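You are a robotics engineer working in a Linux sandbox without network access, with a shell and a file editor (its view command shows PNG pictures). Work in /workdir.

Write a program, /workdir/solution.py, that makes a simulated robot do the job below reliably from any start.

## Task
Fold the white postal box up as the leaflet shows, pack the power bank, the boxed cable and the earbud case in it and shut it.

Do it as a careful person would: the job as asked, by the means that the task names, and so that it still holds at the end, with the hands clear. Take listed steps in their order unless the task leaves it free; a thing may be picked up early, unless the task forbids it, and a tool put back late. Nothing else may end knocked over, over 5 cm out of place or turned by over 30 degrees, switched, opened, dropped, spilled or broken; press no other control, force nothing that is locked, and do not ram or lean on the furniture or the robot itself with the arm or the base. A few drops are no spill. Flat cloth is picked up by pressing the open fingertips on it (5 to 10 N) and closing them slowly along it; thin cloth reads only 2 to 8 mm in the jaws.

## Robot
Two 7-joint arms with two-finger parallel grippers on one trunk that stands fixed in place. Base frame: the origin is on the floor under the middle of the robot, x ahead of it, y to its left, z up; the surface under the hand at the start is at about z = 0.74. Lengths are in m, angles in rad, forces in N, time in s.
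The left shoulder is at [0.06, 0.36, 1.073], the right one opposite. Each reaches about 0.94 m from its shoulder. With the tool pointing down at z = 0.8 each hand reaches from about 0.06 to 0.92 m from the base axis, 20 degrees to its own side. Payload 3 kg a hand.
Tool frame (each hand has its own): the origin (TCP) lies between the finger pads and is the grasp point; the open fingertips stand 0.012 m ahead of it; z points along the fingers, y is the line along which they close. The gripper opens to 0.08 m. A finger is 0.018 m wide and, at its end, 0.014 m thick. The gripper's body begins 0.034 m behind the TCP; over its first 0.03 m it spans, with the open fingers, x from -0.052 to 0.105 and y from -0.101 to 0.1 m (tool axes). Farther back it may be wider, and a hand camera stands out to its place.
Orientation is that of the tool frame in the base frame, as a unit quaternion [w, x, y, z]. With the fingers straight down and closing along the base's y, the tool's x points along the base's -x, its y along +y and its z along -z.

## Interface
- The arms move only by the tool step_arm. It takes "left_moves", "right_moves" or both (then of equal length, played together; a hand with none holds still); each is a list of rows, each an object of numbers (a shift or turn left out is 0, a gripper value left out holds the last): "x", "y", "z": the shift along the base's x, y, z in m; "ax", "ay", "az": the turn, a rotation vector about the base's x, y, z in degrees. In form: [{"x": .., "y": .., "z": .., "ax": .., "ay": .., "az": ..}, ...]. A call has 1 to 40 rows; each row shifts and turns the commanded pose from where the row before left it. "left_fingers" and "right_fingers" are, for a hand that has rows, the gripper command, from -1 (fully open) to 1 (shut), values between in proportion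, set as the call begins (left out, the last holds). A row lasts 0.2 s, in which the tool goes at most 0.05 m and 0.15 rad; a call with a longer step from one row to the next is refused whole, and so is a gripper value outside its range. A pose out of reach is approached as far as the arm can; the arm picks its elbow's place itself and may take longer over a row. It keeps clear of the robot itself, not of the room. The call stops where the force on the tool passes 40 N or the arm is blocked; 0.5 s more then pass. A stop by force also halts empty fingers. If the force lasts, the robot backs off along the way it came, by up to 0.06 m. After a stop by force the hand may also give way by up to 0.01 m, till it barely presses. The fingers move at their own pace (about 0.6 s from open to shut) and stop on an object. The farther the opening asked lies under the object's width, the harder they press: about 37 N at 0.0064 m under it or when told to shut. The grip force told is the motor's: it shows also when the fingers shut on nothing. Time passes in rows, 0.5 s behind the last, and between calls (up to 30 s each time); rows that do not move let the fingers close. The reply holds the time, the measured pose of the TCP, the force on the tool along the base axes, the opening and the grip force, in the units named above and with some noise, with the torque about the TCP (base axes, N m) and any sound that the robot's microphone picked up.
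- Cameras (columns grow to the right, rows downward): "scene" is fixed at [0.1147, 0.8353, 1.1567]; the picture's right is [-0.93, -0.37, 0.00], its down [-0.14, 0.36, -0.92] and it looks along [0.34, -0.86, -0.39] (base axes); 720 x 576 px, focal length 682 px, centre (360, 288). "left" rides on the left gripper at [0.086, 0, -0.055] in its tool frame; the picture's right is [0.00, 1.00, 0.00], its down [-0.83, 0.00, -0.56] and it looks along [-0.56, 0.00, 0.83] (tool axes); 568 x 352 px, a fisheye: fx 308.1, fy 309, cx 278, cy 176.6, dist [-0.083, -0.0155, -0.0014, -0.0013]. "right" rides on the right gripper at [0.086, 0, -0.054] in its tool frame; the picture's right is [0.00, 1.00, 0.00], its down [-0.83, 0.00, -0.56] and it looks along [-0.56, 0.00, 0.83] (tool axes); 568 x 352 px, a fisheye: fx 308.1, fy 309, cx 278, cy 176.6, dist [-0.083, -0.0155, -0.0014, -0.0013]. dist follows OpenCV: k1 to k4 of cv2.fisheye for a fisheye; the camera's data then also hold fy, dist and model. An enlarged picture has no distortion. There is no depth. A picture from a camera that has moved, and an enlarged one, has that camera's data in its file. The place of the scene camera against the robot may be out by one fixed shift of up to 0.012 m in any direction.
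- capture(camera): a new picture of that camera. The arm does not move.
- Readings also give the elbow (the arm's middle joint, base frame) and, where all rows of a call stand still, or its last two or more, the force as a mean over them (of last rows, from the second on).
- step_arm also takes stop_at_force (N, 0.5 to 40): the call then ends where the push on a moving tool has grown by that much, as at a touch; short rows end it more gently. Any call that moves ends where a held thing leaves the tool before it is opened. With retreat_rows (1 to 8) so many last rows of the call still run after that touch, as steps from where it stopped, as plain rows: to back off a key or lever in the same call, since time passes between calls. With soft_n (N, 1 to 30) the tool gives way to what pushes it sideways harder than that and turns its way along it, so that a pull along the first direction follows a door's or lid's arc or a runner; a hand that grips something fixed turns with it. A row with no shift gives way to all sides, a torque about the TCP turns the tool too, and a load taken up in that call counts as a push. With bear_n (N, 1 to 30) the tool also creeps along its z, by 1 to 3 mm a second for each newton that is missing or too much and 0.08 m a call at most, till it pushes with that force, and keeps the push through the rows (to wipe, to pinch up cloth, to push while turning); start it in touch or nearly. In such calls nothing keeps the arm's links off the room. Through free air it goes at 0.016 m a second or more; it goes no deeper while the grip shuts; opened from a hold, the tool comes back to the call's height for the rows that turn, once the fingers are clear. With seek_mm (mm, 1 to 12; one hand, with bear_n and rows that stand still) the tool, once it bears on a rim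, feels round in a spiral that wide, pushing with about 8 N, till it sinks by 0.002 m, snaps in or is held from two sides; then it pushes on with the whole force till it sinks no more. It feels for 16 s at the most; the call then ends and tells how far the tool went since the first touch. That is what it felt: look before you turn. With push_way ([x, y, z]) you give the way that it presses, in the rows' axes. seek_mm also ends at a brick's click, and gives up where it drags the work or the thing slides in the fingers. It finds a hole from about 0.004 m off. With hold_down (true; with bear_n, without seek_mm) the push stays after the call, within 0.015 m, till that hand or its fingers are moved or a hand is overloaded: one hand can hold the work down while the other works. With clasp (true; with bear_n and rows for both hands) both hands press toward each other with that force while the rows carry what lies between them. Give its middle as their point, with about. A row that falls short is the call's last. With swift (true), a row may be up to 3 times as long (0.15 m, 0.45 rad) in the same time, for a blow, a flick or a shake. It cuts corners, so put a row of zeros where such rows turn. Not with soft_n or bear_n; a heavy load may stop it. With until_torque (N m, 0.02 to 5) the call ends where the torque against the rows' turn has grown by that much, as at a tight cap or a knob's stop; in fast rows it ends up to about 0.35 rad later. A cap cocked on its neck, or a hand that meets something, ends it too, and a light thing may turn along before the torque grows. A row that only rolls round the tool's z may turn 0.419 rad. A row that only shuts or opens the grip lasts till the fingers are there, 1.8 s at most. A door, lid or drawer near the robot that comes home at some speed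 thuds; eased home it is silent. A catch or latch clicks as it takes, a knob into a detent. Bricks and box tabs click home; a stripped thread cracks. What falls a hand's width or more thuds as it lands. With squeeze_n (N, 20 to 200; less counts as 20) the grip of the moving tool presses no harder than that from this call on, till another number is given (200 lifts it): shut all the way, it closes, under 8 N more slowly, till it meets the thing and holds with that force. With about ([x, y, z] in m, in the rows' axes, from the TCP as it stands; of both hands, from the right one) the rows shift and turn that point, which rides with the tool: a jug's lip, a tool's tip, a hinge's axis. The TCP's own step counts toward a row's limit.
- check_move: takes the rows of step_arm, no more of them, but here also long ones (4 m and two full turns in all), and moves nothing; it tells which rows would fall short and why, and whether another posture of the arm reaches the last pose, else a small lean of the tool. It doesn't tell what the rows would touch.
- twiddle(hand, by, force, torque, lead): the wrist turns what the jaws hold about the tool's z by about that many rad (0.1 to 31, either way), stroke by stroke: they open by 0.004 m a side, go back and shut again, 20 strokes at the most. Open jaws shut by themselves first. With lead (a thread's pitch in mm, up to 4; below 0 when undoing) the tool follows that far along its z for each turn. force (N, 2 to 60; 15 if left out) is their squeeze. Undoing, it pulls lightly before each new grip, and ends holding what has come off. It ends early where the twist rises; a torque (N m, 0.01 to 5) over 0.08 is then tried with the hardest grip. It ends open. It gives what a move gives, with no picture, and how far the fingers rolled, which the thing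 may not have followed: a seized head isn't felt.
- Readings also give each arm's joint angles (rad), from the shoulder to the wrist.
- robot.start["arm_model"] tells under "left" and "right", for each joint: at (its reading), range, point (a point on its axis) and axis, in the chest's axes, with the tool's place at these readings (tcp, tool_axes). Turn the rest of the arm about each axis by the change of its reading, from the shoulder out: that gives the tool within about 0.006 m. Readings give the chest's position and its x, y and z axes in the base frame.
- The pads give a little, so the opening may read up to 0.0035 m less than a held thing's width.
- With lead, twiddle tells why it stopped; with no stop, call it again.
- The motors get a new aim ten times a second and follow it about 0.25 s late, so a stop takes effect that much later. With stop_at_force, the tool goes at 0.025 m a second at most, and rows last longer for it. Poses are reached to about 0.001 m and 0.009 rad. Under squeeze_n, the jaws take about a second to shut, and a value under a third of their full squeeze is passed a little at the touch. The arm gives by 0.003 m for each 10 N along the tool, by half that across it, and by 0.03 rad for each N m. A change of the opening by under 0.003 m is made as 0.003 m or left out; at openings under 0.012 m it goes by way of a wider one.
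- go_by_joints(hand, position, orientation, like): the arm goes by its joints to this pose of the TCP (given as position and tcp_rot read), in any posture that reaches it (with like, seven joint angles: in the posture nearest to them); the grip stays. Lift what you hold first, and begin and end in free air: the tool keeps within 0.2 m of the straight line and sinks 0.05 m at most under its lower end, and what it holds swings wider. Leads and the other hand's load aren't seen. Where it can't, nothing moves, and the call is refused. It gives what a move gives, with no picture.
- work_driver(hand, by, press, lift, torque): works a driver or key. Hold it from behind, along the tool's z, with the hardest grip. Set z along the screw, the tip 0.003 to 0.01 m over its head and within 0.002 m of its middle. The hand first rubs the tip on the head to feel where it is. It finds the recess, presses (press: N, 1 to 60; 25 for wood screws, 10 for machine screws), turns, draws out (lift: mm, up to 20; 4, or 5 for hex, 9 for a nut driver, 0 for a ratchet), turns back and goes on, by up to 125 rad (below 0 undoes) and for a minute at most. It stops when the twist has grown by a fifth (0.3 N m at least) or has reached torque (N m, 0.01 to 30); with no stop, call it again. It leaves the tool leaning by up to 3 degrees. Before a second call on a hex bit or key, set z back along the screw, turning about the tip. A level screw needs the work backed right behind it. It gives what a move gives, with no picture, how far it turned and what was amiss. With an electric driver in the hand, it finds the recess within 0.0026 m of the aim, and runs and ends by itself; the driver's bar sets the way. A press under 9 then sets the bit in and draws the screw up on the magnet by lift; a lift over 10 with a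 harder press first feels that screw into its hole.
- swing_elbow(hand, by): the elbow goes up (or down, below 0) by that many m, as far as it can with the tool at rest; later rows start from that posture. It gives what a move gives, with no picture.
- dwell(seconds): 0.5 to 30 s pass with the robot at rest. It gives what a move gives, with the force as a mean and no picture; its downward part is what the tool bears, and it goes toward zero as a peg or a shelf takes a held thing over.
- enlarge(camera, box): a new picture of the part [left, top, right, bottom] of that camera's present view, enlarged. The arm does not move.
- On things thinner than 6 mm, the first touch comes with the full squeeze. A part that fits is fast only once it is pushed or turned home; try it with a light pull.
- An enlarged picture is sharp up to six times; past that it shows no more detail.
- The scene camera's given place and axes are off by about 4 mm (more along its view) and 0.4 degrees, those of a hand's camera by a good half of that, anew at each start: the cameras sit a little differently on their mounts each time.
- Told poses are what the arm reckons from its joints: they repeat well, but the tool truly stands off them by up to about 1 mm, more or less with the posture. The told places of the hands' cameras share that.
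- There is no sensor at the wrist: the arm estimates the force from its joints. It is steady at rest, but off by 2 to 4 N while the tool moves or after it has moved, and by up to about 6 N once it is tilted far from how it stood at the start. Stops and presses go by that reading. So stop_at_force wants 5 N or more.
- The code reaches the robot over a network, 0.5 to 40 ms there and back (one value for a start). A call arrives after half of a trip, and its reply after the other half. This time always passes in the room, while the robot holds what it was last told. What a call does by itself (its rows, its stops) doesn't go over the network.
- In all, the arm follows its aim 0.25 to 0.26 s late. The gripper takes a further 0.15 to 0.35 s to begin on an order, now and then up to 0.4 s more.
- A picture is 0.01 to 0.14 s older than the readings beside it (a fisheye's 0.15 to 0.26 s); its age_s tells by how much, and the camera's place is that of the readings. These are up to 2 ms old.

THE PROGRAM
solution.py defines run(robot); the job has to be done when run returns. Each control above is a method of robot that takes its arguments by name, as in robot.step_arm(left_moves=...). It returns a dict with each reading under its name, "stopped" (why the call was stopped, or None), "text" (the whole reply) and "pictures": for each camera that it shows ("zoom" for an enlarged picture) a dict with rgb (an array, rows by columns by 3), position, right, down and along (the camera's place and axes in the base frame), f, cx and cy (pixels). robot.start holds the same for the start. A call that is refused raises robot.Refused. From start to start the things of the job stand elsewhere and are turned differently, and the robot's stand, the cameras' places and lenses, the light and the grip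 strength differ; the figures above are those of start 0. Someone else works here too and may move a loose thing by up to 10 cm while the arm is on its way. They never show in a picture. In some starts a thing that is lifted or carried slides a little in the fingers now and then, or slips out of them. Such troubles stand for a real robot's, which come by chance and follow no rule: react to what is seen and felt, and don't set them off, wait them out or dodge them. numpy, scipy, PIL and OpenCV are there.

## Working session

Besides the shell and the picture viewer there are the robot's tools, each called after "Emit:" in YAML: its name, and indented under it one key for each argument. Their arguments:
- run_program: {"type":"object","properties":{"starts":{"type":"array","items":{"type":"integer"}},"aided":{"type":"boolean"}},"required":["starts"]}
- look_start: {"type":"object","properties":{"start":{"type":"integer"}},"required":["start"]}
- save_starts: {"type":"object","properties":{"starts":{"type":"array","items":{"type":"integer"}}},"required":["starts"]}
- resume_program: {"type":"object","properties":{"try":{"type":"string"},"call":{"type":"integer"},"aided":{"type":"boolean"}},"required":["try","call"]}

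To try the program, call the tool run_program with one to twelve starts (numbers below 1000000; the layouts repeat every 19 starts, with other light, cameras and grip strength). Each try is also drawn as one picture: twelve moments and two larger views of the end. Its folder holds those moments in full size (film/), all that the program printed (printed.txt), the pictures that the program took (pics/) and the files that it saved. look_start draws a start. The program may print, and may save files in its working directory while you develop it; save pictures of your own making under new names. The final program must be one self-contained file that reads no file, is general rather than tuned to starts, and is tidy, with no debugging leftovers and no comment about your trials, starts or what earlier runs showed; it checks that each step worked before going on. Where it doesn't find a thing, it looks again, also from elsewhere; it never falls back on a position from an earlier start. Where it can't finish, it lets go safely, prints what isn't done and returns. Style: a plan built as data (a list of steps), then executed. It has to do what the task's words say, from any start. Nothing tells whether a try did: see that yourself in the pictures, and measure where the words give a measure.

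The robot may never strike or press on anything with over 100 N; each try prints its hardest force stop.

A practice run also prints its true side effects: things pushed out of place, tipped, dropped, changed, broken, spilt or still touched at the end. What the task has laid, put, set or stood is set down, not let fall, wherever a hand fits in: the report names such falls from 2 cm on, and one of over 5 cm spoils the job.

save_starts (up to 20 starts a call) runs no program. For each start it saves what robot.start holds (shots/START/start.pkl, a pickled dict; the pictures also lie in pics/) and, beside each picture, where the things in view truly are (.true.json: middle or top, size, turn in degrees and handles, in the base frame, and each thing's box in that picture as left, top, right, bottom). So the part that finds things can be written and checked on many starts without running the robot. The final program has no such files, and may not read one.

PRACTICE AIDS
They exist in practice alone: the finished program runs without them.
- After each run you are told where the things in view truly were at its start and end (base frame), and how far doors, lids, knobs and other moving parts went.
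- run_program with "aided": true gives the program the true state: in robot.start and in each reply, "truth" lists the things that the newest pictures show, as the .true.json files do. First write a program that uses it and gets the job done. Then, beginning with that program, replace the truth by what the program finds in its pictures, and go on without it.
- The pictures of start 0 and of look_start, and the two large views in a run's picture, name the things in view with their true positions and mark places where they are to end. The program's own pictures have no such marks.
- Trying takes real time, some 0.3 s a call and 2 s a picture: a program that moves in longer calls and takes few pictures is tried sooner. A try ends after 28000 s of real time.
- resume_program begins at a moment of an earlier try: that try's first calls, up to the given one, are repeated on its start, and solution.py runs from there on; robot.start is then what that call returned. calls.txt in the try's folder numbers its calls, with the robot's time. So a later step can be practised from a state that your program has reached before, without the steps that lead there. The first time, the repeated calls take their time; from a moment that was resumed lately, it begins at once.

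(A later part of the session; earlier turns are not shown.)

```bash
cd /workdir && wc -l dev/core.py dev/eyes.py dev/fold.py dev/log.py && cat dev/core.py
```

```text
  149 dev/core.py
  264 dev/eyes.py
  827 dev/fold.py
   88 dev/log.py
 1328 total
"""Fold the postal box, pack the three things in it and shut it."""
from collections import namedtuple
from contextlib import suppress
from itertools import product

import cv2
import numpy as np
from scipy.ndimage import binary_fill_holes
from scipy.optimize import least_squares
from scipy.spatial.transform import Rotation

HANDS = ("left", "right")
TABLE_Z = 0.74
DOWN = np.diag([-1.0, 1.0, -1.0])
ELBOW_UP = [0.0, -0.3, 0.0, 2.6, 0.0, 0.85, 0.0]
ELBOW_OUT = [-1.0, 0.65, 1.35, 2.5, -0.85, 0.85, 0.97]      # leaves room for the other wrist
TIP = 12            # the fingertips stand this far ahead of the TCP
SHOULDER = (0.06, 0.36)
ELBOW_ROOM = 0.305  # nearer to its shoulder than this, a hand can only stay low over the table


def sin(degrees):
    return np.sin(np.radians(degrees))


def cos(degrees):
    return np.cos(np.radians(degrees))


def turn(axis, degrees):
    return Rotation.from_euler(axis, degrees, degrees=True).as_matrix()


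def steps(first, last, most):
    """Values from first to last, both included, at most `most` apart."""
    return np.linspace(first, last, int(np.ceil(abs(last - first) / most)) + 1)


def off_shoulder(place):
    """The shortest shift that gives the elbow room with the hand at `place`."""
    way = np.array([place[0] - SHOULDER[0], place[1] - np.copysign(SHOULDER[1], place[1]), 0])
    return way * max(ELBOW_ROOM / np.linalg.norm(way) - 1, 0)


class Failed(Exception):
    """A step did not do what it should."""


class Slipped(Failed):
    """A move ended because what was between the jaws came free."""


# ---------------------------------------------------------------- moving the arms

class Arms:
    """Turns lists of poses (place in m, rotation matrix) into rows for step_arm."""

    def __init__(self, robot):
        self.robot = robot
        self.last, self.sounds = robot.start, ""
        self.aim = {hand: self.pose(hand) for hand in HANDS}

    def pose(self, hand):
        w, x, y, z = self.last[hand + "_tcp_rot"]
        return np.array(self.last[hand + "_position"]), Rotation.from_quat([x, y, z, w]).as_matrix()

    def force(self, hand):
        return np.array(self.last[hand + "_force"])

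    def opening(self, hand):
        return 1000 * self.last[hand + "_opening"]

    def rows(self, hand, poses, pace, spin):
        """The poses passed row by row, no more than `pace` mm and `spin` degrees apart."""
        out, (p, r) = [], self.aim[hand]
        for q, s in poses:
            w = Rotation.from_matrix(s @ r.T).as_rotvec()
            n = int(np.ceil(max(1e-6, 1000 * np.linalg.norm(q - p) / pace, np.degrees(np.linalg.norm(w)) / spin)))
            out += [(p + (q - p) * k / n, Rotation.from_rotvec(w * k / n).as_matrix() @ r) for k in range(1, n + 1)]
            p, r = q, s
        return out

    def deltas(self, hand, path):
        out, (p, r) = [], self.aim[hand]
        for q, s in path:
            w = Rotation.from_matrix(s @ r.T).as_rotvec(degrees=True)
            out.append(dict(zip(("x", "y", "z", "ax", "ay", "az"), map(float, (*(q - p), *w)))))
            p, r = q, s
        return out

    def move(self, goals, pace=40, spin=8, jaws=None, rest=0, **options):
        """Takes each hand of `goals` through its poses; `jaws` gives openings in mm."""
        paths = {hand: self.rows(hand, poses or [self.aim[hand]], pace, spin) for hand, poses in goals.items()}
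        length = max(map(len, paths.values())) + rest
        paths = {hand: path + [path[-1]] * (length - len(path)) for hand, path in paths.items()}
        for hand, width in (jaws or {}).items():
            options[hand + "_fingers"] = float(1 - width / 40)
        for i in range(0, length, 40):
            moves = {hand + "_moves": self.deltas(hand, path[i:i + 40]) for hand, path in paths.items()}
            self.last = self.robot.step_arm(**moves, **options)
            self.sounds += str(self.last.get("heard", ""))
            trouble = self.last["stopped"] or next((v for k, v in self.last.items() if "out of reach" in k), None)
            if trouble:
                self.aim.update({hand: self.pose(hand) for hand in paths})
                raise (Slipped if "left the tool" in trouble else Failed)("the arm stopped: %s" % trouble)
            self.aim.update({hand: path[i:i + 40][-1] for hand, path in paths.items()})

    def by_joints(self, hand, pose, posture, roll):
        """Takes the hand to the pose, if possible in that posture, with the wrist turned on by `roll` degrees."""
        x, y, z, w = map(float, Rotation.from_matrix(pose[1]).as_quat())
        like = [*posture[:6], posture[6] + float(np.radians(roll))]
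        try:
            self.last = self.robot.go_by_joints(hand=hand, position=pose[0].tolist(), orientation=[w, x, y, z], like=like)
            self.aim[hand] = self.pose(hand)
        except self.robot.Refused:
            self.move({hand: [pose]})

    def grip(self, hand, width, **options):
        self.move({hand: []}, jaws={hand: width}, **options)

    def wait(self, seconds):
        self.last = self.robot.dwell(seconds=seconds)


class Frame:
    """The box's own axes, in mm: origin on the table under the middle of its floor, x away from
    the robot, y toward the lid. With the lid on the robot's right they are a mirror image, and
    the two arms swap their parts."""

    def __init__(self, x, y, yaw):
        self.x, self.y, self.yaw = x, y, yaw
        self.mirror = 1 if cos(yaw) > 0 else -1
        self.origin = np.array([x, y, TABLE_Z])
        self.axes = turn("z", yaw) @ np.diag([self.mirror, 1, 1])
        self.lid_hand, self.front_hand = HANDS[::self.mirror]

    def world(self, point):
        return self.origin + np.asarray(point, float) @ self.axes.T / 1000

    def local(self, point):
        return 1000 * (np.asarray(point, float) - self.origin) @ self.axes

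    def pose(self, point, yaw, lean=(0, 0), part=(0, 0)):
        """The tool's pose that puts a part of the fingertips at `point`. The fingers point down, the
        camera is toward -x turned by `yaw`, and the wrist leans toward +x and +y by `lean` degrees.
        `part` is the way from the middle of the tips to that part, before the leaning."""
        tilt = turn("y", lean[0]) @ turn("x", -lean[1])
        place = np.asarray(point, float) - tilt @ [*part, -TIP]
        return self.world(place), self.axes @ tilt @ turn("z", yaw) @ DOWN @ np.diag([1, self.mirror, 1])
```

```bash
cd /workdir && sed -n 1,420p dev/fold.py
```

```text
# ---------------------------------------------------------------- the job

FINGER = 14                     # a fingertip's thickness
SAFE = 80                       # the fingertips travel at this height
LOW = 34                        # and at this one close to a shoulder
GRIP = 6                        # an item is held with the fingertips this far over its bottom
FRONT = (45, 6.9, 43.5)         # front wall, wall top and inner wall
LOCKED = {"front wall": 89.5, "wall top": 82, "inner wall": 97,
          **{word + name: 90 for word in SIDES.values() for name in ("side", "front ear")}}
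ANY_ANGLE = (0, 124)
BERTHS = {                      # where each item's middle is to lie, and how far behind that it is gripped
    "earbud case": (0, -27, 0), "power bank": (-49, 3, 18), "boxed cable": (49, 3, 18),
}
ROOM = Frame(0, 0, 0)
OWN_SIDE = dict(zip(HANDS, (1, -1)))
OTHER = dict(zip(HANDS, HANDS[::-1]))


def chain(lengths, angles):
    """The end of a row of panels folded by `angles`: how far out, how high, and its slope."""
    slopes = np.cumsum(angles)
    return np.dot(lengths, cos(slopes)), np.dot(lengths, sin(slopes)), slopes[-1]


def patch(polygons, margin=0):
    """The cells of GRID within `margin` mm of these polygons."""
    free = np.ones(GRID.shape[:2], np.uint8)
    for polygon in polygons:
        cv2.fillPoly(free, [cells(polygon)], 0)
    return cv2.distanceTransform(free, cv2.DIST_L2, 5) * CELL * 1000 <= margin


def rectangle(frame, left, right, front, back):
    return frame.world([(left, front, 0), (right, front, 0), (right, back, 0), (left, back, 0)])


def footprint(state, margin):
    return patch([rim for rim, _ in folded(state).values()], margin)


def require(condition, complaint):
    if not condition:
        raise Failed(complaint)


class Flap:
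    """A flap's place, and how the outer finger's pad meets its edge."""

    def __init__(self, box, hinge, out, yaw, aside, width=80):
        self.box, self.hinge, self.out = box, np.array(hinge), np.array(out)
        self.yaw, self.aside, self.width = yaw, aside, width
        self.outward = box.axes @ [*out, 0]

    def pose(self, along, up, tilt=1.5):
        """The tool's pose with the pad's corner that far out from the hinge and that high."""
        camera = -np.array([cos(self.yaw), sin(self.yaw)])
        part = self.width / 2 * self.out + 8.5 * np.sign(self.aside) * camera
        return self.box.pose((*(self.hinge + along * self.out), up), self.yaw, self.aside * camera + tilt * self.out, part)

    def corner(self, pose):
        """How far out and how high the pad's corner is with the tool at `pose`."""
        place, rot = self.pose(0, 0)
        point = self.box.local(pose[0] + pose[1] @ rot.T @ (self.box.world((*self.hinge, 0)) - place))
        return (point[:2] - self.hinge) @ self.out, point[2]


class Job:
    def __init__(self, robot):
        self.robot, self.arms = robot, Arms(robot)
        self.state = dict.fromkeys([*PLACE, *PANELS, *MOUNTS["left"], *MOUNTS["right"]], 0.0)
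        self.unsure = {}            # panels moved since the last look, and the angles that they may stand at
        self.items = {}             # where each item was last seen
        self.holds = {}             # where each hand holds the box down
        self.load = None            # how to put back the item that is being carried
        self.table = self.within = self.target = None
        self.attempt = 0

    @property
    def box(self):
        return placed(self.state)

    # ------------------------------------------------------------ getting about

    def go(self, hand, poses, **options):
        self.holds.pop(hand, None)
        self.arms.move({hand: poses}, **options)

    def insist(self, hand, pose, **options):
        """Goes on to the pose although the card, slipping between the fingers, ends the move early."""
        for _ in range(20):
            with suppress(Slipped):
                return self.go(hand, [pose], **options)
        raise Failed("the hand doesn't get on")

    def raised(self, pose, height):
        return np.array([*pose[0][:2], max(pose[0][2], TABLE_Z + (height + TIP) / 1000)]), pose[1]

    def rise(self, hand, height=SAFE, **options):
        shift = off_shoulder(self.arms.aim[hand][0])
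        if shift.any():
            self.insist(hand, self.raised(self.arms.aim[hand], LOW), **options)
        place, rot = self.raised(self.arms.aim[hand], height)
        if place[2] > self.arms.aim[hand][0][2] + 0.002:
            self.insist(hand, (place + shift, rot), **options)

    def in_lane(self, pose, y):
        """The same pose at travelling height in the lane at y, off the other hand."""
        x, _, z = self.box.local(pose[0])
        return self.raised((self.box.world((x, y, z)), pose[1]), SAFE)

    def leave(self, hand, lane):
        self.rise(hand)
        self.go(hand, [self.in_lane(self.arms.aim[hand], lane)])

    def park(self, hand, y, yaw, posture=ELBOW_OUT):
        """Takes the hand aside and gives its arm a fresh posture there."""
        pose = placed({**self.target, "x": max(self.target["x"], 0.46)}).pose((0, y, max(170, self.height("floor") + 45)), yaw)
        self.rise(hand)
        self.go(hand, [(pose[0], self.arms.aim[hand][1])], jaws={hand: 80})
        self.arms.by_joints(hand, pose, posture, -abs(yaw))

    def freshen(self):
        for hand in HANDS:
            self.rise(hand, pace=15)
        self.park(self.box.lid_hand, 330, -90)
        self.park(self.box.front_hand, -135, 90)

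    def press(self, hand, spot, yaw, lean, force, width=80):
        """Brings the fingertips down on the flat card, till they press straight down with that force."""
        def at(height):
            return self.box.pose((*spot, height), yaw, lean)

        hop = 14 if np.linalg.norm(self.arms.aim[hand][0] - at(0)[0]) < 0.03 else SAFE
        self.rise(hand, hop)
        self.go(hand, [at(hop)], jaws={hand: width})
        self.go(hand, [at(14)], pace=25)
        free = self.arms.force(hand) * [1, 1, 0]
        self.go(hand, [at(2 * HALF - 0.2 * force)], pace=4, rest=1)
        for _ in range(3):
            lack = [0, 0, force] - (self.arms.force(hand) - free)
            if np.abs(lack).max() < 3:
                break
            place, rot = self.arms.aim[hand]
            self.go(hand, [(place - lack * [0.0003, 0.0003, 0.00025], rot)], pace=3, rest=1)

    def hold(self, hand, spot, yaw, lean, force, width=80):
        """One hand holds the box down there, and the other looks where the box lies then."""
        if self.holds.get(hand) != (spot, yaw, lean):
            self.stand_back(OTHER[hand])
            self.press(hand, spot, yaw, lean, force, width)
            self.look(OTHER[hand])
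            off = self.arms.pose(hand)[0] - self.box.pose((*spot, 0), yaw, lean)[0]
            require(np.linalg.norm(off[:2]) < 0.008, "the box has moved")
            self.holds[hand] = spot, yaw, lean

    def let_go(self):
        """Puts back what is carried, and takes the hands off the box and apart, the higher one first."""
        if self.load and self.in_jaws(*self.load[:2]):
            with suppress(Failed):
                self.put(*self.load)
        self.load = None
        for hand in sorted(HANDS, key=lambda hand: -self.arms.pose(hand)[0][2]):
            self.arms.aim[hand], opening = self.arms.pose(hand), self.arms.opening(hand)
            if opening > 3:
                self.insist(hand, self.arms.aim[hand], jaws={hand: 80 if self.unsure else min(opening + 7, 80)}, squeeze_n=200)
            self.rise(hand, pace=15)
            place, rot = self.arms.aim[hand]
            place = place + [0, 0.04 * OWN_SIDE[hand], 0]
            self.insist(hand, (place + off_shoulder(place), rot))

    # ------------------------------------------------------------ looking

    def picture(self, hand):
        own, other, jaw = self.arms.pose(hand), self.arms.pose(OTHER[hand]), self.arms.opening(hand) / 2
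        hidden = [block(other, (-36, 36), (-104, 104), (-125, -32)), block(other, (-55, 55), (-55, 55), (-300, -50))]
        hidden += [block(own, (-11, 11), (max(jaw - 2, 30) * side, 66 * side), (-30, 13)) for side in SIDES]
        return Picture(hand, self.robot.capture(camera=hand)["pictures"][hand], self.state, hidden)

    def stand_back(self, hand):
        """Takes the hand to where it sees the box from its own end and is out of the other's way."""
        if hand == self.box.front_hand:
            view = self.box.pose((0, -135, 170), 90)
        elif self.state["lid flap"] < 45 or self.state["back wall"] > 20:
            view = self.box.pose((0, 330, 170), -90)
        else:
            view = self.box.pose((0, 220, 190), -90, (0, -15))
        place, rot = self.arms.aim[hand]
        if np.linalg.norm(place - view[0]) > 0.01 or np.abs(rot - view[1]).max() > 0.05:
            self.go(hand, [self.raised((place, rot), SAFE), (view[0], rot), view], jaws={hand: 80}, rest=1)

    def believe(self, guess, pictures):
        """Measures where the box lies and how the panels stand that were moved, if the pictures bear that out."""
        hidden = self.holds and "front wall" in self.unsure     # too little else shows beside the holding hand
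        state = measured(guess, pictures, self.unsure, {} if hidden else PLACE)
        on_edge, on_card, on_table = sum(picture.agreement(state) for picture in pictures) / len(pictures)
        require(on_edge > 50 and on_table < 0.08 * on_card, "the box doesn't lie as expected")
        self.state, self.unsure = state, {}

    def views(self, *hands):
        for hand in hands:
            self.stand_back(hand)
        return list(map(self.picture, hands))

    def look(self, *hands):
        self.believe(self.state, self.views(*hands))

    def find_box_again(self, pictures):
        found = find_box(self.state, pictures, self.state["yaw"] + steps(-45, 45, 3), self.table)
        self.believe(max(self.state, found, key=lambda state: likeness(state, pictures)), pictures)

    def height(self, name):
        """How high the panel and what hangs on it reach over the flat card."""
        faces = folded(self.state)
        top = max(faces[panel][0][:, 2].max() for panel in hanging_on(name) if "ear" not in panel.split())
        return 1000 * (top - TABLE_Z) - HALF

    def overview(self):
        """Pictures of the whole table from high above; each attempt takes them from elsewhere."""
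        pictures, y = [], 200 + 50 * (self.attempt % 3)
        self.holds.clear()
        self.arms.move({hand: [self.raised(self.arms.aim[hand], 350)] for hand in HANDS}, jaws=dict.fromkeys(HANDS, 80))
        for x, lean in ((470, 0), (410, 22)):
            self.arms.move({hand: [ROOM.pose((x, y * side, 390), 0, (lean, 0))] for hand, side in OWN_SIDE.items()}, rest=1)
            pictures += map(self.picture, HANDS)
        return pictures

    def find_items(self, pictures):
        """Notes where the pictures show the items, and returns the names of those that they don't."""
        lost = []
        for name in ITEMS:
            places = [place for picture in pictures for place in [find_item(self.state, picture, name, self.within)] if place]
            if places:
                self.items[name] = min(places, key=lambda place: place.doubt)
            else:
                lost.append(name)
        return lost

    def survey(self):
        """Finds the blank, the table's free top and the items, and learns from the blank how the cameras sit."""
        pictures = self.overview()
        for hand, side in OWN_SIDE.items():
            self.arms.by_joints(hand, ROOM.pose((450, 200 * side, 230), -90 * side), ELBOW_OUT, -90)
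        self.arms.wait(0.5)
        close_ups = list(map(self.picture, HANDS))
        state = fitted(find_box(self.state, pictures, range(-178, 180, 3), True), pictures, PLACE)
        mounts = {key: 2.5 if i < 3 else 0.3 for hand in HANDS for i, key in enumerate(MOUNTS[hand])}
        self.believe(fitted(state, pictures + close_ups, {**PLACE, **mounts}, (6, 3, 2)), pictures + close_ups)

        bare = np.any([picture.from_above(self.state, "table", 0) for picture in pictures], 0) | footprint(self.state, 10)
        top = cv2.morphologyEx(np.uint8(binary_fill_holes(bare)), cv2.MORPH_OPEN, np.ones((100, 100)))
        require(top.any(), "the table isn't found")
        self.table = top > 0
        self.within = cv2.fillConvexPoly(np.zeros_like(top), cv2.convexHull(cv2.findNonZero(top)), 1) > 0
        lost = self.find_items(pictures + close_ups)
        require(not lost, "not found: " + ", ".join(lost))

    def take_stock(self):
        """After a mishap: lets go, finds the box and the items anew, and puts the box back where it is worked."""
        self.let_go()
        if not self.target:
            return
        self.freshen()
        pictures = self.overview()
        self.find_items(pictures)
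        self.find_box_again(pictures)
        self.freshen()
        self.look(*HANDS)
        if self.state["back wall"] < 20 and self.astray() > 30:
            self.clear_the_way()
            self.drag()

    # ------------------------------------------------------------ making room

    def outline_of(self, name):
        (length, width), item = ITEMS[name], self.items[name]
        return rectangle(Frame(*item.middle, item.angle), -length / 2, length / 2, -width / 2, width / 2)

    def on_the_way(self, share):
        """The state with the box dragged that share of the way to its target."""
        spin = (self.target["yaw"] - self.state["yaw"] + 180) % 360 - 180
        return {**self.state, "yaw": self.state["yaw"] + share * spin,
                **{key: self.state[key] + share * (self.target[key] - self.state[key]) for key in "xy"}}

    def astray(self):
        """How far the box's ends lie off their target; along the box it matters half as much."""
        ends = np.array([(0, -175, 0), (0, 300, 0)])
        return np.abs((placed(self.target).local(self.box.world(ends)) - ends) * (1, 0.5, 0)).max()

    def make_room(self, nearest):
        """Picks a place for the box with room for the hands all round, and clears it. `nearest` is
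        the point, in the box's axes, where the work to come takes a hand closest to its shoulder."""
        def cost(target):
            cramped = patch([rectangle(placed(target), -168, 202, -195, 320)]) & ~self.table
            squeezed = np.linalg.norm(off_shoulder(placed(target).world((*nearest, 0))))
            return abs(target["x"] - wish["x"]) + abs(target["y"] - wish["y"]) / 2 + CELL * cramped.sum() / 20 + 30 * squeezed

        mirror = self.box.mirror
        wish = self.target or {"x": 0.5, "y": -0.06 * mirror, "yaw": 90 - 90 * mirror}
        self.target = min(({**wish, "x": x, "y": y * mirror} for x in steps(0.35, 0.72, 0.005) for y in steps(-0.22, 0.08, 0.02)), key=cost)
        self.clear_the_way()

    def clear_the_way(self):
        """Sets aside the items that lie where the box is dragged and worked, or too close to a shoulder."""
        target = placed(self.target)
        needed = patch([rectangle(target, -195, 195, -250, 375), rectangle(target, -90, 90, -315, 0)])
        for share in steps(0, 1, 0.2):
            needed |= footprint(self.on_the_way(share), 20)
        for name in sorted(ITEMS, key=lambda name: -abs(self.items[name].middle[1])):
            in_the_way = (patch([self.outline_of(name)]) & needed).any() or off_shoulder(self.items[name].middle).any()
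            if in_the_way and not self.in_box(name):
                taken = needed | ~self.table | patch([self.outline_of(other) for other in ITEMS if other != name], 15)
                room = cv2.distanceTransform(np.uint8(~taken), cv2.DIST_L2, 5) * CELL * 1000
                spots = GRID[(room > ITEMS[name][0] / 2 + 20) & (GRID[..., 0] > 0.39) & (GRID[..., 0] < 0.74)]
                require(len(spots), "there is no room for the %s" % name)
                spot = spots[np.linalg.norm(spots - self.items[name].middle, axis=1).argmin()]
                hand = self.approach(name)
                self.pick(hand, name, LOW)
                self.put(hand, name, ROOM.pose((*1000 * spot, 0), 0), LOW)
                self.withdraw(hand)

    def drag(self):
        """Drags the box to its target with fingertips pressed on it. Once walls stand in the way one hand has to do."""
        grips = {self.box.lid_hand: ((0, 205), -90, (0, 10))}
        if self.height("floor") < 30:
            grips[self.box.front_hand] = (0, -50), 90, (0, -10)
        ways = {}
        for hand, (spot, yaw, lean) in grips.items():
            self.press(hand, spot, yaw, lean, 11, 60)
            way = [placed(self.on_the_way(share)).pose((*spot, 0), yaw, lean) for share in steps(0, 1, min(2 / self.astray(), 0.5))]
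            ways[hand] = [(place + self.arms.aim[hand][0] - way[0][0], rot) for place, rot in way]
        self.arms.move(ways)
        self.arms.move({hand: [self.raised(self.arms.aim[hand], SAFE)] for hand in grips}, pace=20)
        self.state = self.on_the_way(1)
        self.freshen()
        self.find_box_again(self.views(*HANDS))

    def square_up(self, tolerance):
        self.freshen()
        self.look(self.box.front_hand)
        for _ in range(4):
            if self.astray() > tolerance:
                self.drag()
        require(self.astray() < tolerance + 5, "the box doesn't follow the fingers")

    # ------------------------------------------------------------ handling the items

    def withdraw(self, hand):
        """Takes the hand up and to its own side, clear of the leaflet."""
        self.rise(hand, 170)
        place, rot = self.arms.aim[hand]
        self.go(hand, [(np.array([max(self.target["x"], 0.43), 0.33 * OWN_SIDE[hand], place[2]]), rot)])

    def in_jaws(self, hand, name):
        return abs(self.arms.opening(hand) - ITEMS[name][1]) < 5

    def look_at(self, hand, name):
        seen = find_item(self.state, self.picture(hand), name, self.within)
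        require(seen, "the %s isn't where it was expected" % name)
        self.items[name] = seen

    def approach(self, name, offset=0):
        """Brings a hand over the item, `offset` mm from its middle toward what is to be its back end."""
        hand = HANDS[int(self.items[name].middle[1] < 0)]
        side, blocked = OWN_SIDE[hand], self.within & ~self.table
        toward_camera = offset if hand == self.box.lid_hand else -offset

        def over(height, yaw):
            item = self.items[name]
            yaw += (item.angle - yaw + 90) % 180 - 90
            return ROOM.pose((*(1000 * item.middle - toward_camera * np.array([cos(yaw), sin(yaw)])), height), yaw)

        def beside(height):
            place, rot = over(height, yaw)
            return place + off_shoulder(place), rot

        def awkward(yaw):
            place, rot = over(0, yaw)
            return abs(yaw * side + 60) + (patch([[place, place + 0.1 * rot[:, 0]]], 30) & blocked).sum()

        self.withdraw(OTHER[hand])
        self.withdraw(hand)
        yaw = min((y for y in self.items[name].angle + np.array([-360, -180, 0, 180]) if -180 < y * side < 60), key=awkward)
        (x, _, _), (place, rot) = self.arms.aim[hand][0], beside(170)
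        self.arms.by_joints(hand, (self.arms.aim[hand][0], rot), ELBOW_UP, yaw * side)
        self.go(hand, [(np.array([x, *place[1:]]), rot), beside(150)], jaws={hand: 80}, squeeze_n=200, rest=3)
        self.look_at(hand, name)
        for _ in range(4):
            before, height = self.items[name].middle, LOW if off_shoulder(over(0, yaw)[0]).any() else 60
            self.go(hand, [beside(height), over(height, yaw)], rest=3)
            self.look_at(hand, name)
            if np.linalg.norm(self.items[name].middle - before) < 0.008:
                break
        self.go(hand, [over(height, yaw)], jaws={hand: ITEMS[name][1] + 22})
        return hand

    def pick(self, hand, name, clearance):
        """Takes the item under the hand across its width."""
        place, rot = self.arms.aim[hand]
        foot = np.array([*place[:2], TABLE_Z + TIP / 1000]), rot
        self.go(hand, [self.raised(foot, GRIP)], pace=5, stop_at_force=12)
        self.arms.grip(hand, 0, squeeze_n=20)
        self.arms.wait(0.5)
        require(self.in_jaws(hand, name), "the %s isn't in the jaws" % name)
        self.load = hand, name, foot, clearance

    def put(self, hand, name, foot, clearance, offset=None):
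        """Carries the item with the fingertips at the height of `clearance`, and sets it down over `foot`.
        `offset` tells where along it the item has to be held for that."""
        def over(height):
            return foot[0] + [0, 0, (GRIP + height) / 1000], foot[1]

        length, width = ITEMS[name]
        place, rot = self.raised(self.arms.aim[hand], clearance)
        back = np.array([min(place[0], foot[0][0] + 0.06), *place[1:]])
        path = [self.raised(self.arms.aim[hand], LOW), (place + off_shoulder(place), rot), (back + off_shoulder(back), rot)]
        self.go(hand, [*path, self.raised(foot, clearance)], pace=20, spin=7, rest=2)
        require(self.in_jaws(hand, name), "the %s has slipped out" % name)
        if offset is not None:
```

```bash
cd /workdir && sed -n 420,830p dev/fold.py
```

```text
        if offset is not None:
            expected = length / 2 - (offset if hand == self.box.lid_hand else -offset)
            reach = sticking_out(self.state, self.picture(hand), name, self.arms.pose(hand))
            require(abs(reach - expected) < 9, "the %s has slid by %.0f mm in the jaws" % (name, reach - expected))
        try:
            self.go(hand, [over(-2)], pace=5, stop_at_force=7)
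        except Failed:
            require(self.arms.pose(hand)[0][2] < over(12)[0][2], "the %s doesn't reach the bottom" % name)
        self.load = None
        self.arms.grip(hand, width + 7, squeeze_n=200)
        self.rise(hand, pace=20)
        self.go(hand, [self.raised(self.arms.aim[hand], 130)], jaws={hand: 80}, rest=2)
        self.look_at(hand, name)

    def in_box(self, name):
        return (np.abs(self.box.local((*self.items[name].middle, 0))[:2]) < (100, 75)).all()

    def packed(self, name):
        (x, y, _), item = BERTHS[name], self.items[name]
        off = self.box.local((*item.middle, 0))[:2] - (x, y)
        return abs(off[0]) < 9 and abs(off[1]) < 12 and abs(sin(item.angle - self.state["yaw"])) > cos(12)

    def pack(self, name):
        x, y, offset = BERTHS[name]
        self.look(self.box.front_hand)
        hand = self.approach(name, offset)
        if not self.packed(name):
            self.pick(hand, name, 65)
            self.put(hand, name, self.box.pose((x, y + offset, 2 * HALF), 90 if hand == self.box.front_hand else -90), 65, offset)
        self.withdraw(hand)
        require(self.packed(name), "the %s isn't in its place" % name)

    # ------------------------------------------------------------ working a flap

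    def meet_edge(self, hand, flap, length, push):
        """Feels for the table beside the flap's edge and slides the pad's corner lightly along it against that edge.
        Returns how far inside the edge the hand is then aimed, and the force that it felt in free air."""
        self.go(hand, [flap.pose(length + 5, 8)], pace=20)
        free = self.arms.force(hand)
        self.go(hand, [flap.pose(length + 4, -2)], pace=3)
        table = np.clip(flap.corner(self.arms.pose(hand))[1], -0.5, 1.5)
        inset, level = 1.5, table - 1
        self.go(hand, [flap.pose(length + 4, level)])
        for round_ in range(12):
            self.go(hand, [flap.pose(length - inset, level)], pace=2)
            felt, hover = self.arms.force(hand) - free, flap.corner(self.arms.pose(hand))[1] - table
            lack = push - felt @ flap.outward
            if felt[2] > 8 + round_:
                level += 0.12 * felt[2]
            elif hover > 0.4 and lack > push / 2 and round_ < 4:
                level -= hover + 0.2
            elif lack > 2 and inset < 16:
                inset += min(0.4 * lack, 3.5)
            else:
                break
        return inset, free

    def lift_flap(self, hand, flap, edges, push):
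        """Pushes the pad against the flap's edge and takes it along `edges` by friction, pushing harder as the crease
        stiffens. A stroke that slips off leaves the edge a little higher, which gives the next one a better hold."""
        length = edges[0][0]
        self.go(hand, [flap.pose(length + 6, SAFE)], jaws={hand: flap.width})
        for stroke in range(4):
            inset, free = self.meet_edge(hand, flap, length, push + 2 * stroke)
            give, path = 0.45 * push, []
            for along, up, slope in edges[1:]:
                deep, lead = give + min(slope / 3, 5), min(slope / 4, 4)
                path.append(flap.pose(along - deep * cos(slope) - lead * sin(slope) + give - inset,
                                      up - deep * sin(slope) + lead * cos(slope) - 0.5))
            self.go(hand, path, pace=6)
            held = np.linalg.norm(self.arms.force(hand) - free) > 5.5
            self.go(hand, [flap.pose(length + 6, 0.7 * up)], pace=10)
            if held:
                break

    def push_flap(self, hand, flap, length, last, dwell):
        """Pushes a flap that stands a little open on to `last` degrees and lets it come back."""
        def behind(a):
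            if a <= 90:
                return flap.pose((length - 3) * cos(a) + HALF * sin(a), max(2.0, HALF + length * sin(a) - 8 - 6 * cos(a)))
            return flap.pose((length - 8) * cos(a) + HALF * sin(a), HALF + (length - 8) * sin(a) - HALF * cos(a))

        self.go(hand, [flap.pose(length + 8, SAFE)], jaws={hand: flap.width})
        self.go(hand, [flap.pose(length + 8, 20), flap.pose(length + 6, 3)], pace=15)
        self.go(hand, [behind(a) for a in steps(18, last, 7)], pace=7)
        if dwell:
            self.arms.wait(min(dwell * (1 + self.attempt), 30))
        self.go(hand, [behind(a) for a in steps(last, last / 2 - 12, 12)[1:]], pace=15)

    def check_angle(self, hand, name, least):
        self.look(hand)
        require(self.state[name] >= least, "the %s stands at only %.0f degrees" % (name, self.state[name]))

    def check_height(self, hand, name, least):
        self.look(hand)
        require(self.height(name) >= least, "the %s is lifted by only %.0f mm" % (name, self.height(name)))

    # ------------------------------------------------------------ the folds

    def lift_side(self, side):
        hand, name = self.box.front_hand, SIDES[side] + "side"
        if self.height(name) >= 8:
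            return
        self.hold(self.box.lid_hand, (0, 28), -90, (0, 20), 30)
        flap = Flap(self.box, (101.6 * side, -32), (side, 0), 90, 22)
        self.unsure[name] = ANY_ANGLE
        self.go(hand, [self.in_lane(flap.pose(51, SAFE), -120)])
        self.lift_flap(hand, flap, [chain([45], [a]) for a in steps(0, 60, 5)], 16)
        self.leave(hand, -120)
        self.check_height(hand, name, 8)

    def fold_side(self, side):
        hand, name = self.box.front_hand, SIDES[side] + "side"
        self.lift_side(side)
        self.hold(self.box.lid_hand, (0, 45), -90, (0, 4), 28)
        flap = Flap(self.box, (101.6 * side, -52), (side, 0), 90, 20)
        self.unsure.update({name: ANY_ANGLE, **{SIDES[side] + ear: (-38, 4) for ear in ("front ear", "back ear")}})
        self.go(hand, [self.in_lane(flap.pose(53, SAFE), -110)])
        self.push_flap(hand, flap, 45, 161, 15)
        self.leave(hand, -110)
        self.check_angle(hand, name, 82)

    def fold_ear(self, side, end):
        """end: -1 for a front ear, 1 for a back ear. The shut fingers lean away from the ear, so
        that they push it low down and don't tip the side that it hangs on."""
        hand, name = self.box.front_hand, SIDES[side] + ("front ear" if end < 0 else "back ear")

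        def behind(a, gap=0, z=11):
            off = 8.7 * abs(cos(a)) + 13 * abs(sin(a)) + HALF + gap
            inward, outward = 36 * sin(a) - off * cos(a), 36 * cos(a) + off * sin(a)
            lean = side * 6 * cos(a), end * 17 * max(sin(a), 0)
            return self.box.pose((side * (101.6 - inward), end * (73.1 + outward), z), 0, lean)

        if end < 0:
            self.hold(self.box.lid_hand, (0, 105), -90, (0, 4), 20)
        else:
            self.hold(self.box.lid_hand, (0, 250), -90, (0, 20), 22)
        self.unsure[name] = -60, 124
        self.go(hand, [self.in_lane(behind(-40, 4, 150), -150), behind(-40, 4, SAFE)], jaws={hand: 0})
        self.go(hand, [behind(-40, 4)], pace=25)
        self.go(hand, [behind(a) for a in steps(-40, 154, 10)], pace=9)
        self.arms.wait(6 * (1 + self.attempt))
        self.go(hand, [behind(a) for a in steps(154, 65, 15)[1:]], pace=15)
        self.check_angle(hand, name, 78)

    def lift_front(self):
        hand = self.box.front_hand
        if self.height("front wall") >= 10:
            return
        self.hold(self.box.lid_hand, (0, 45), -90, (0, 4), 30)
        flap = Flap(self.box, (18, -76.6), (0, -1), 0, 22, 60)
        self.unsure["inner wall"] = 0, 60
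        self.lift_flap(hand, flap, [chain(FRONT, (0, a, min(a, 16))) for a in steps(0, 30, 3)], 18)
        self.check_height(hand, "front wall", 10)

    def raise_front(self):
        hand = self.box.front_hand

        def behind(angles, inset, tilt):
            along, up, slope = chain(FRONT, angles)
            steep = max(slope, 90 - tilt)
            along += HALF * sin(slope) - inset * cos(slope) - 9 * cos(steep)
            up += HALF - HALF * cos(slope) - inset * sin(slope) - 9 * sin(steep)
            return flap.pose(along, max(up, FINGER * sin(tilt)), tilt)

        self.lift_front()
        self.hold(self.box.lid_hand, (0, 45), -90, (0, 4), 30)
        flap = Flap(self.box, (0, -76.6), (0, -1), 0, 0, 45)
        self.unsure.update({"front wall": (0, 70), "inner wall": (0, 44)})
        self.go(hand, [flap.pose(103, SAFE, 6)], jaws={hand: 45})
        self.go(hand, [flap.pose(103, 20, 6), flap.pose(101, 1, 6)], pace=12)
        self.go(hand, [behind((0, 6, 5), 5, 6), behind((1, 11, 9), 6, 6), behind((3, 16, 14), 5, 12), behind((9, 19, 16), 3, 22),
                       behind((20, 19, 16), 1, 32), *(behind((a, 18, 15), 0, 35) for a in steps(28, 68, 8))], pace=6, spin=5)
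        self.arms.wait(4 * (1 + self.attempt))
        self.go(hand, [behind((a, 10, 5), -3, 35) for a in (60, 40, 20)], pace=15)
        self.check_height(hand, "front wall", 45)

    def roll_front(self):
        """The inner finger pushes the front up and folds it over the ears while the outer one keeps it
        upright. The hand then slides down over the double wall and squeezes its tabs into their slots."""
        hand = self.box.front_hand

        def inner_tip(y, z, tilt, width):
            return self.box.pose((0, y, z), 0, (0, -tilt), (0, width / 2))

        def behind(angles, gap=0):
            along, up, slope = chain((*FRONT[:2], 14), angles)
            off = HALF + gap + FINGER * max(0, sin(slope + 35))
            return inner_tip(-76.6 - along - off * sin(slope), max(HALF + up - off * cos(slope), 37), 35, 42)

        def slide(*stations):
            for y, z, tilt, width in stations:
                self.insist(hand, inner_tip(y, z, tilt, width), pace=3, spin=3, jaws={hand: width})

        if self.state["wall top"]:
            return
        self.press(self.box.lid_hand, (0, 62), -90, (0, 4), 28)
        self.unsure.update({"front wall": (10, 80), "inner wall": (0, 120)})
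        self.arms.sounds, start = "", behind((30, 8, 6), 14)
        self.go(hand, [self.in_lane(self.raised(start, 150), -200), self.in_lane(start, -200)], jaws={hand: 42})
        self.go(hand, [start], pace=20)
        self.go(hand, [behind((a, 6, 24)) for a in steps(36, 88, 6)], pace=7)
        slide((-62, 62, 35, 42), (-56, 57, 35, 42), (-45, 54, 35, 42), (-60, 55, 35, 34), (-59, 44, 32, 31), (-54, 35, 26, 31))
        self.go(self.box.lid_hand, [self.box.pose((0, y, z), -90, (0, 4)) for y, z in ((62, 16), (100, 30), (190, SAFE))], pace=15)
        slide((-50, 22, 8, 29), (-49.5, 11, -10, 29))
        for width in (23, 17, 10):
            outer_tip = self.box.pose((0, -81, 15), 0, (0, 10), (0, -max(width, 13) / 2))
            self.insist(hand, outer_tip, pace=3, spin=3, jaws={hand: width})
        for z, lean in ((14, 2), (3, 2), (-4, 2), (-9, 2), (-9, -2), (14, -2), (14, 5), (-9, 5), (-9, 0)):
            if "click" not in self.arms.sounds:
                self.insist(hand, self.box.pose((0, -73.2 - 0.7 * lean, z), 0, (5, lean)), pace=2, spin=3)
        self.arms.grip(hand, 60)
        require("click" in self.arms.sounds, "the tabs haven't clicked home")
        self.state, self.unsure = {**self.state, **LOCKED}, {}
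        self.look(hand)

    def hold_for_wing(self, side):
        if side < 0:
            self.park(self.box.lid_hand, 330, -90, ELBOW_UP)
        self.hold(self.box.front_hand, (0, 178), 90, (0, -20), 30, 70)

    def lift_wing(self, side):
        hand, name = self.box.lid_hand, SIDES[side] + "wing"
        if self.height(name) >= 7:
            return
        self.hold_for_wing(side)
        flap = Flap(self.box, (97 * side, 226), (side, 0), -90, 22)
        self.unsure[name] = ANY_ANGLE
        self.go(hand, [self.in_lane(flap.pose(43, SAFE), 290)])
        self.lift_flap(hand, flap, [chain([37], [a]) for a in steps(0, 60, 5)], 16)
        self.leave(hand, 290)
        self.check_height(hand, name, 7)

    def fold_wing(self, side):
        hand, name = self.box.lid_hand, SIDES[side] + "wing"
        self.lift_wing(side)
        self.hold_for_wing(side)
        flap = Flap(self.box, (97 * side, 228), (side, 0), -90, 22)
        self.unsure[name] = ANY_ANGLE
        self.go(hand, [self.in_lane(flap.pose(45, SAFE), 290)])
        self.push_flap(hand, flap, 37, 160, 10)
        self.leave(hand, 290)
        self.check_angle(hand, name, 86)

    def lift_lid_flap(self):
        hand = self.box.lid_hand
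        if self.height("lid flap") >= 7:
            return
        self.hold(self.box.front_hand, (-12, 170), 0, (-20, 0), 30, 70)
        flap = Flap(self.box, (20, 264.6), (0, 1), -180, 22, 60)
        self.unsure["lid flap"] = 0, 50
        self.go(hand, [self.in_lane(flap.pose(43, 150), 340)])
        self.lift_flap(hand, flap, [chain([37], [a]) for a in steps(0, 60, 5)], 18)
        self.leave(hand, 340)
        self.check_height(hand, "lid flap", 7)

    def fold_lid_flap(self):
        """The flap is left well short of upright: springing out against the wall, it will keep the lid shut."""
        hand = self.box.lid_hand
        self.lift_lid_flap()
        self.hold(self.box.front_hand, (-12, 170), 0, (-20, 0), 30, 70)
        flap = Flap(self.box, (22, 264.6), (0, 1), -180, 22, 60)
        self.unsure["lid flap"] = ANY_ANGLE
        self.go(hand, [self.in_lane(flap.pose(45, 150), 340)])
        self.push_flap(hand, flap, 37, min(138 + 8 * self.attempt, 160), 0)
        self.leave(hand, 340)
        self.stand_back(self.box.front_hand)
        self.state["lid flap"] = 65
        self.check_angle(hand, "lid flap", 57)

    # ------------------------------------------------------------ shutting

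    def shut(self):
        if self.state["back wall"] + self.state["lid"] < 170:
            self.freshen()
            self.look(self.box.front_hand)
            self.steady_front()
            self.park(self.box.lid_hand, 330, -180)
            self.unsure.update({"back wall": (0, 94), "lid": (0, 98)})
            self.swing_lid(*self.raise_back())
            self.tuck_flap()
            self.rise(self.box.lid_hand, 230, pace=10)
            self.state["lid flap"] = 86
            self.look(self.box.front_hand)
        require(self.state["back wall"] + self.state["lid"] >= 170, "the lid doesn't stay shut")
        self.freshen()

    def steady_front(self):
        """The front hand bears on the front wall's top, leaning well back to let the lid's flap pass."""
        hand = self.box.front_hand
        self.go(hand, [self.box.pose((0, -78, z), 90, (0, -41)) for z in (SAFE, 56)], jaws={hand: 80})
        self.go(hand, [self.box.pose((0, -76.5, 40), 90, (0, -41))], pace=3)
        self.look(self.box.lid_hand)

    def raise_back(self):
        """Lifts the lid by its flap and keeps it straight, so that it is the back wall's crease that gives.
        Returns the angles that the wall and the lid are left at."""
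        hand, wall, lid = self.box.lid_hand, self.state["back wall"], self.state["lid"]

        def on_flap(wall, lid, out=20):
            along, up, slope = chain((45, 143, out), (wall, lid, 68 - wall / 7))
            return self.box.pose((0, 76.6 + along, HALF + up), -180, (0, 90 - slope))

        if wall > 18:
            return wall, lid
        self.go(hand, [self.raised(on_flap(wall, lid, 60), 130), on_flap(wall, lid, 60)], jaws={hand: 24})
        self.go(hand, [on_flap(wall, lid)], pace=10)
        self.insist(hand, on_flap(wall, lid), jaws={hand: 0}, squeeze_n=20, rest=6)
        require(self.arms.opening(hand) > 0.5, "the lid's flap isn't in the jaws")
        self.go(hand, [on_flap(a, lid + min(a, 10)) for a in steps(wall, 58, 3)], pace=8, spin=4)
        self.arms.wait(6)
        self.go(hand, [on_flap(a, lid + a / 7) for a in steps(55, 27, 7)], pace=12, spin=4)
        self.insist(hand, self.arms.aim[hand], jaws={hand: 40}, squeeze_n=200)
        self.go(hand, [on_flap(27, lid + 4, 60)], pace=15)
        return 25, lid

    def swing_lid(self, wall, lid):
        """The outer finger swings the lid over till the wings are in, then slides back behind the back wall,
        which leaves the lid under the inner finger."""
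        hand, flap = self.box.lid_hand, Flap(self.box, (0, 76.6), (0, 1), -180, 0)

        def behind(wall, lid, inset, tilt, gap=0):
            along, up, slope = chain((45, 143), (wall, lid))
            steep = max(slope, 90 - tilt)
            return flap.pose(along - inset * cos(steep) + (HALF + gap) * sin(steep),
                             HALF + up - inset * sin(steep) - (HALF + gap) * cos(steep), tilt)

        start = behind(wall, lid, 11, 38, 22)
        self.go(hand, [self.raised(self.arms.aim[hand], 230), self.raised(start, 230), start], jaws={hand: 80})
        path = [behind(wall, lid, 11, 38)]
        path += [behind(a, 5 + a / 5, 11 + a / 15, 35) for a in steps(24, 90, 6) if 5 + 1.2 * a > wall + lid]
        path += [behind(90, a, 17, a + 2) for a in steps(32, 44, 6) if a == 44 or a + 90 > wall + lid]
        path += [behind(90, 45, 80, 47, 2), behind(90, 45, 143, 47, 2)]
        self.go(hand, [*path, flap.pose(11, 48, 47), flap.pose(10, 39, 48), flap.pose(1.4, 39, 48)], pace=8, spin=4)

    def tuck_flap(self):
        """The sides of the front hand's fingers lead the flap's edge in over the front wall, and the lid is pressed home."""
        hand, other = self.box.front_hand, self.box.lid_hand
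        brace = Flap(self.box, (0, 76.6), (0, 1), -180, 0)

        def edge(y, z):
            return self.box.pose((0, y, z), 90, (0, -22), (0, 8.5))

        self.go(hand, [self.box.pose((0, y, 56), 90, (0, -41)) for y in (-84, -125)], pace=10)
        self.go(other, [brace.pose(1.4, 35, 28)], pace=4, spin=3)
        self.go(hand, [edge(-108, 66)], pace=10)
        self.go(hand, [edge(-88, 65), edge(-76, 59), edge(-61, 56)], pace=3)
        self.arms.move({hand: [edge(-62, 56), edge(-66, 56)], other: [brace.pose(1.4, 33, 18)]}, pace=1.5, spin=2)
        self.go(hand, [edge(-90, 60), edge(-130, 90)], pace=10)
        self.go(other, [brace.pose(1.4, 34, 9)], pace=2, spin=2)
        self.arms.wait(min(10 * (1 + self.attempt), 30))


# ---------------------------------------------------------------- the plan

PLAN = [
    ("find the things", Job.survey),
    ("make room for the work on the front", Job.make_room, (-150, -150)),
    ("lay the blank square", Job.square_up, 7),
    ("lift the far side", Job.lift_side, 1),
    ("lift the near side", Job.lift_side, -1),
    ("fold the far side up", Job.fold_side, 1),
    ("fold the near side up", Job.fold_side, -1),
    ("fold the far front ear in", Job.fold_ear, 1, -1),
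    ("fold the near front ear in", Job.fold_ear, -1, -1),
    ("lift the front", Job.lift_front),
    ("raise the front wall", Job.raise_front),
    ("roll the inner wall in", Job.roll_front),
    ("fold the far back ear in", Job.fold_ear, 1, 1),
    ("fold the near back ear in", Job.fold_ear, -1, 1),
    ("make room for the work on the lid", Job.make_room, (-65, 372)),
    ("lay the box square", Job.square_up, 20),
    ("lift the far wing", Job.lift_wing, 1),
    ("fold the far wing up", Job.fold_wing, 1),
    ("lift the near wing", Job.lift_wing, -1),
    ("fold the near wing up", Job.fold_wing, -1),
    ("turn the hands", Job.freshen),
    ("lift the lid's flap", Job.lift_lid_flap),
    ("fold the lid's flap up", Job.fold_lid_flap),
    *(("pack the " + name, Job.pack, name) for name in ITEMS),
    ("shut the lid", Job.shut),
]
TRIES = 5


def carry_out(job, move, arguments):
    """Does one step; after a mishap it takes stock and tries again. Tells whether the step worked."""
    for job.attempt in range(TRIES):
        try:
            if job.attempt:
                job.take_stock()
            move(job, *arguments)
            return True
        except (Failed, job.robot.Refused) as trouble:
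            print("  %s" % trouble)
    return False


def run(robot):
    job = Job(robot)
    for number, (title, move, *arguments) in enumerate(PLAN):
        print(title)
        if not carry_out(job, move, arguments):
            with suppress(Failed, robot.Refused):
                job.let_go()
            print("Not done: " + "; ".join(step[0] for step in PLAN[number:]))
            return
    print("The box is packed and shut.")
```

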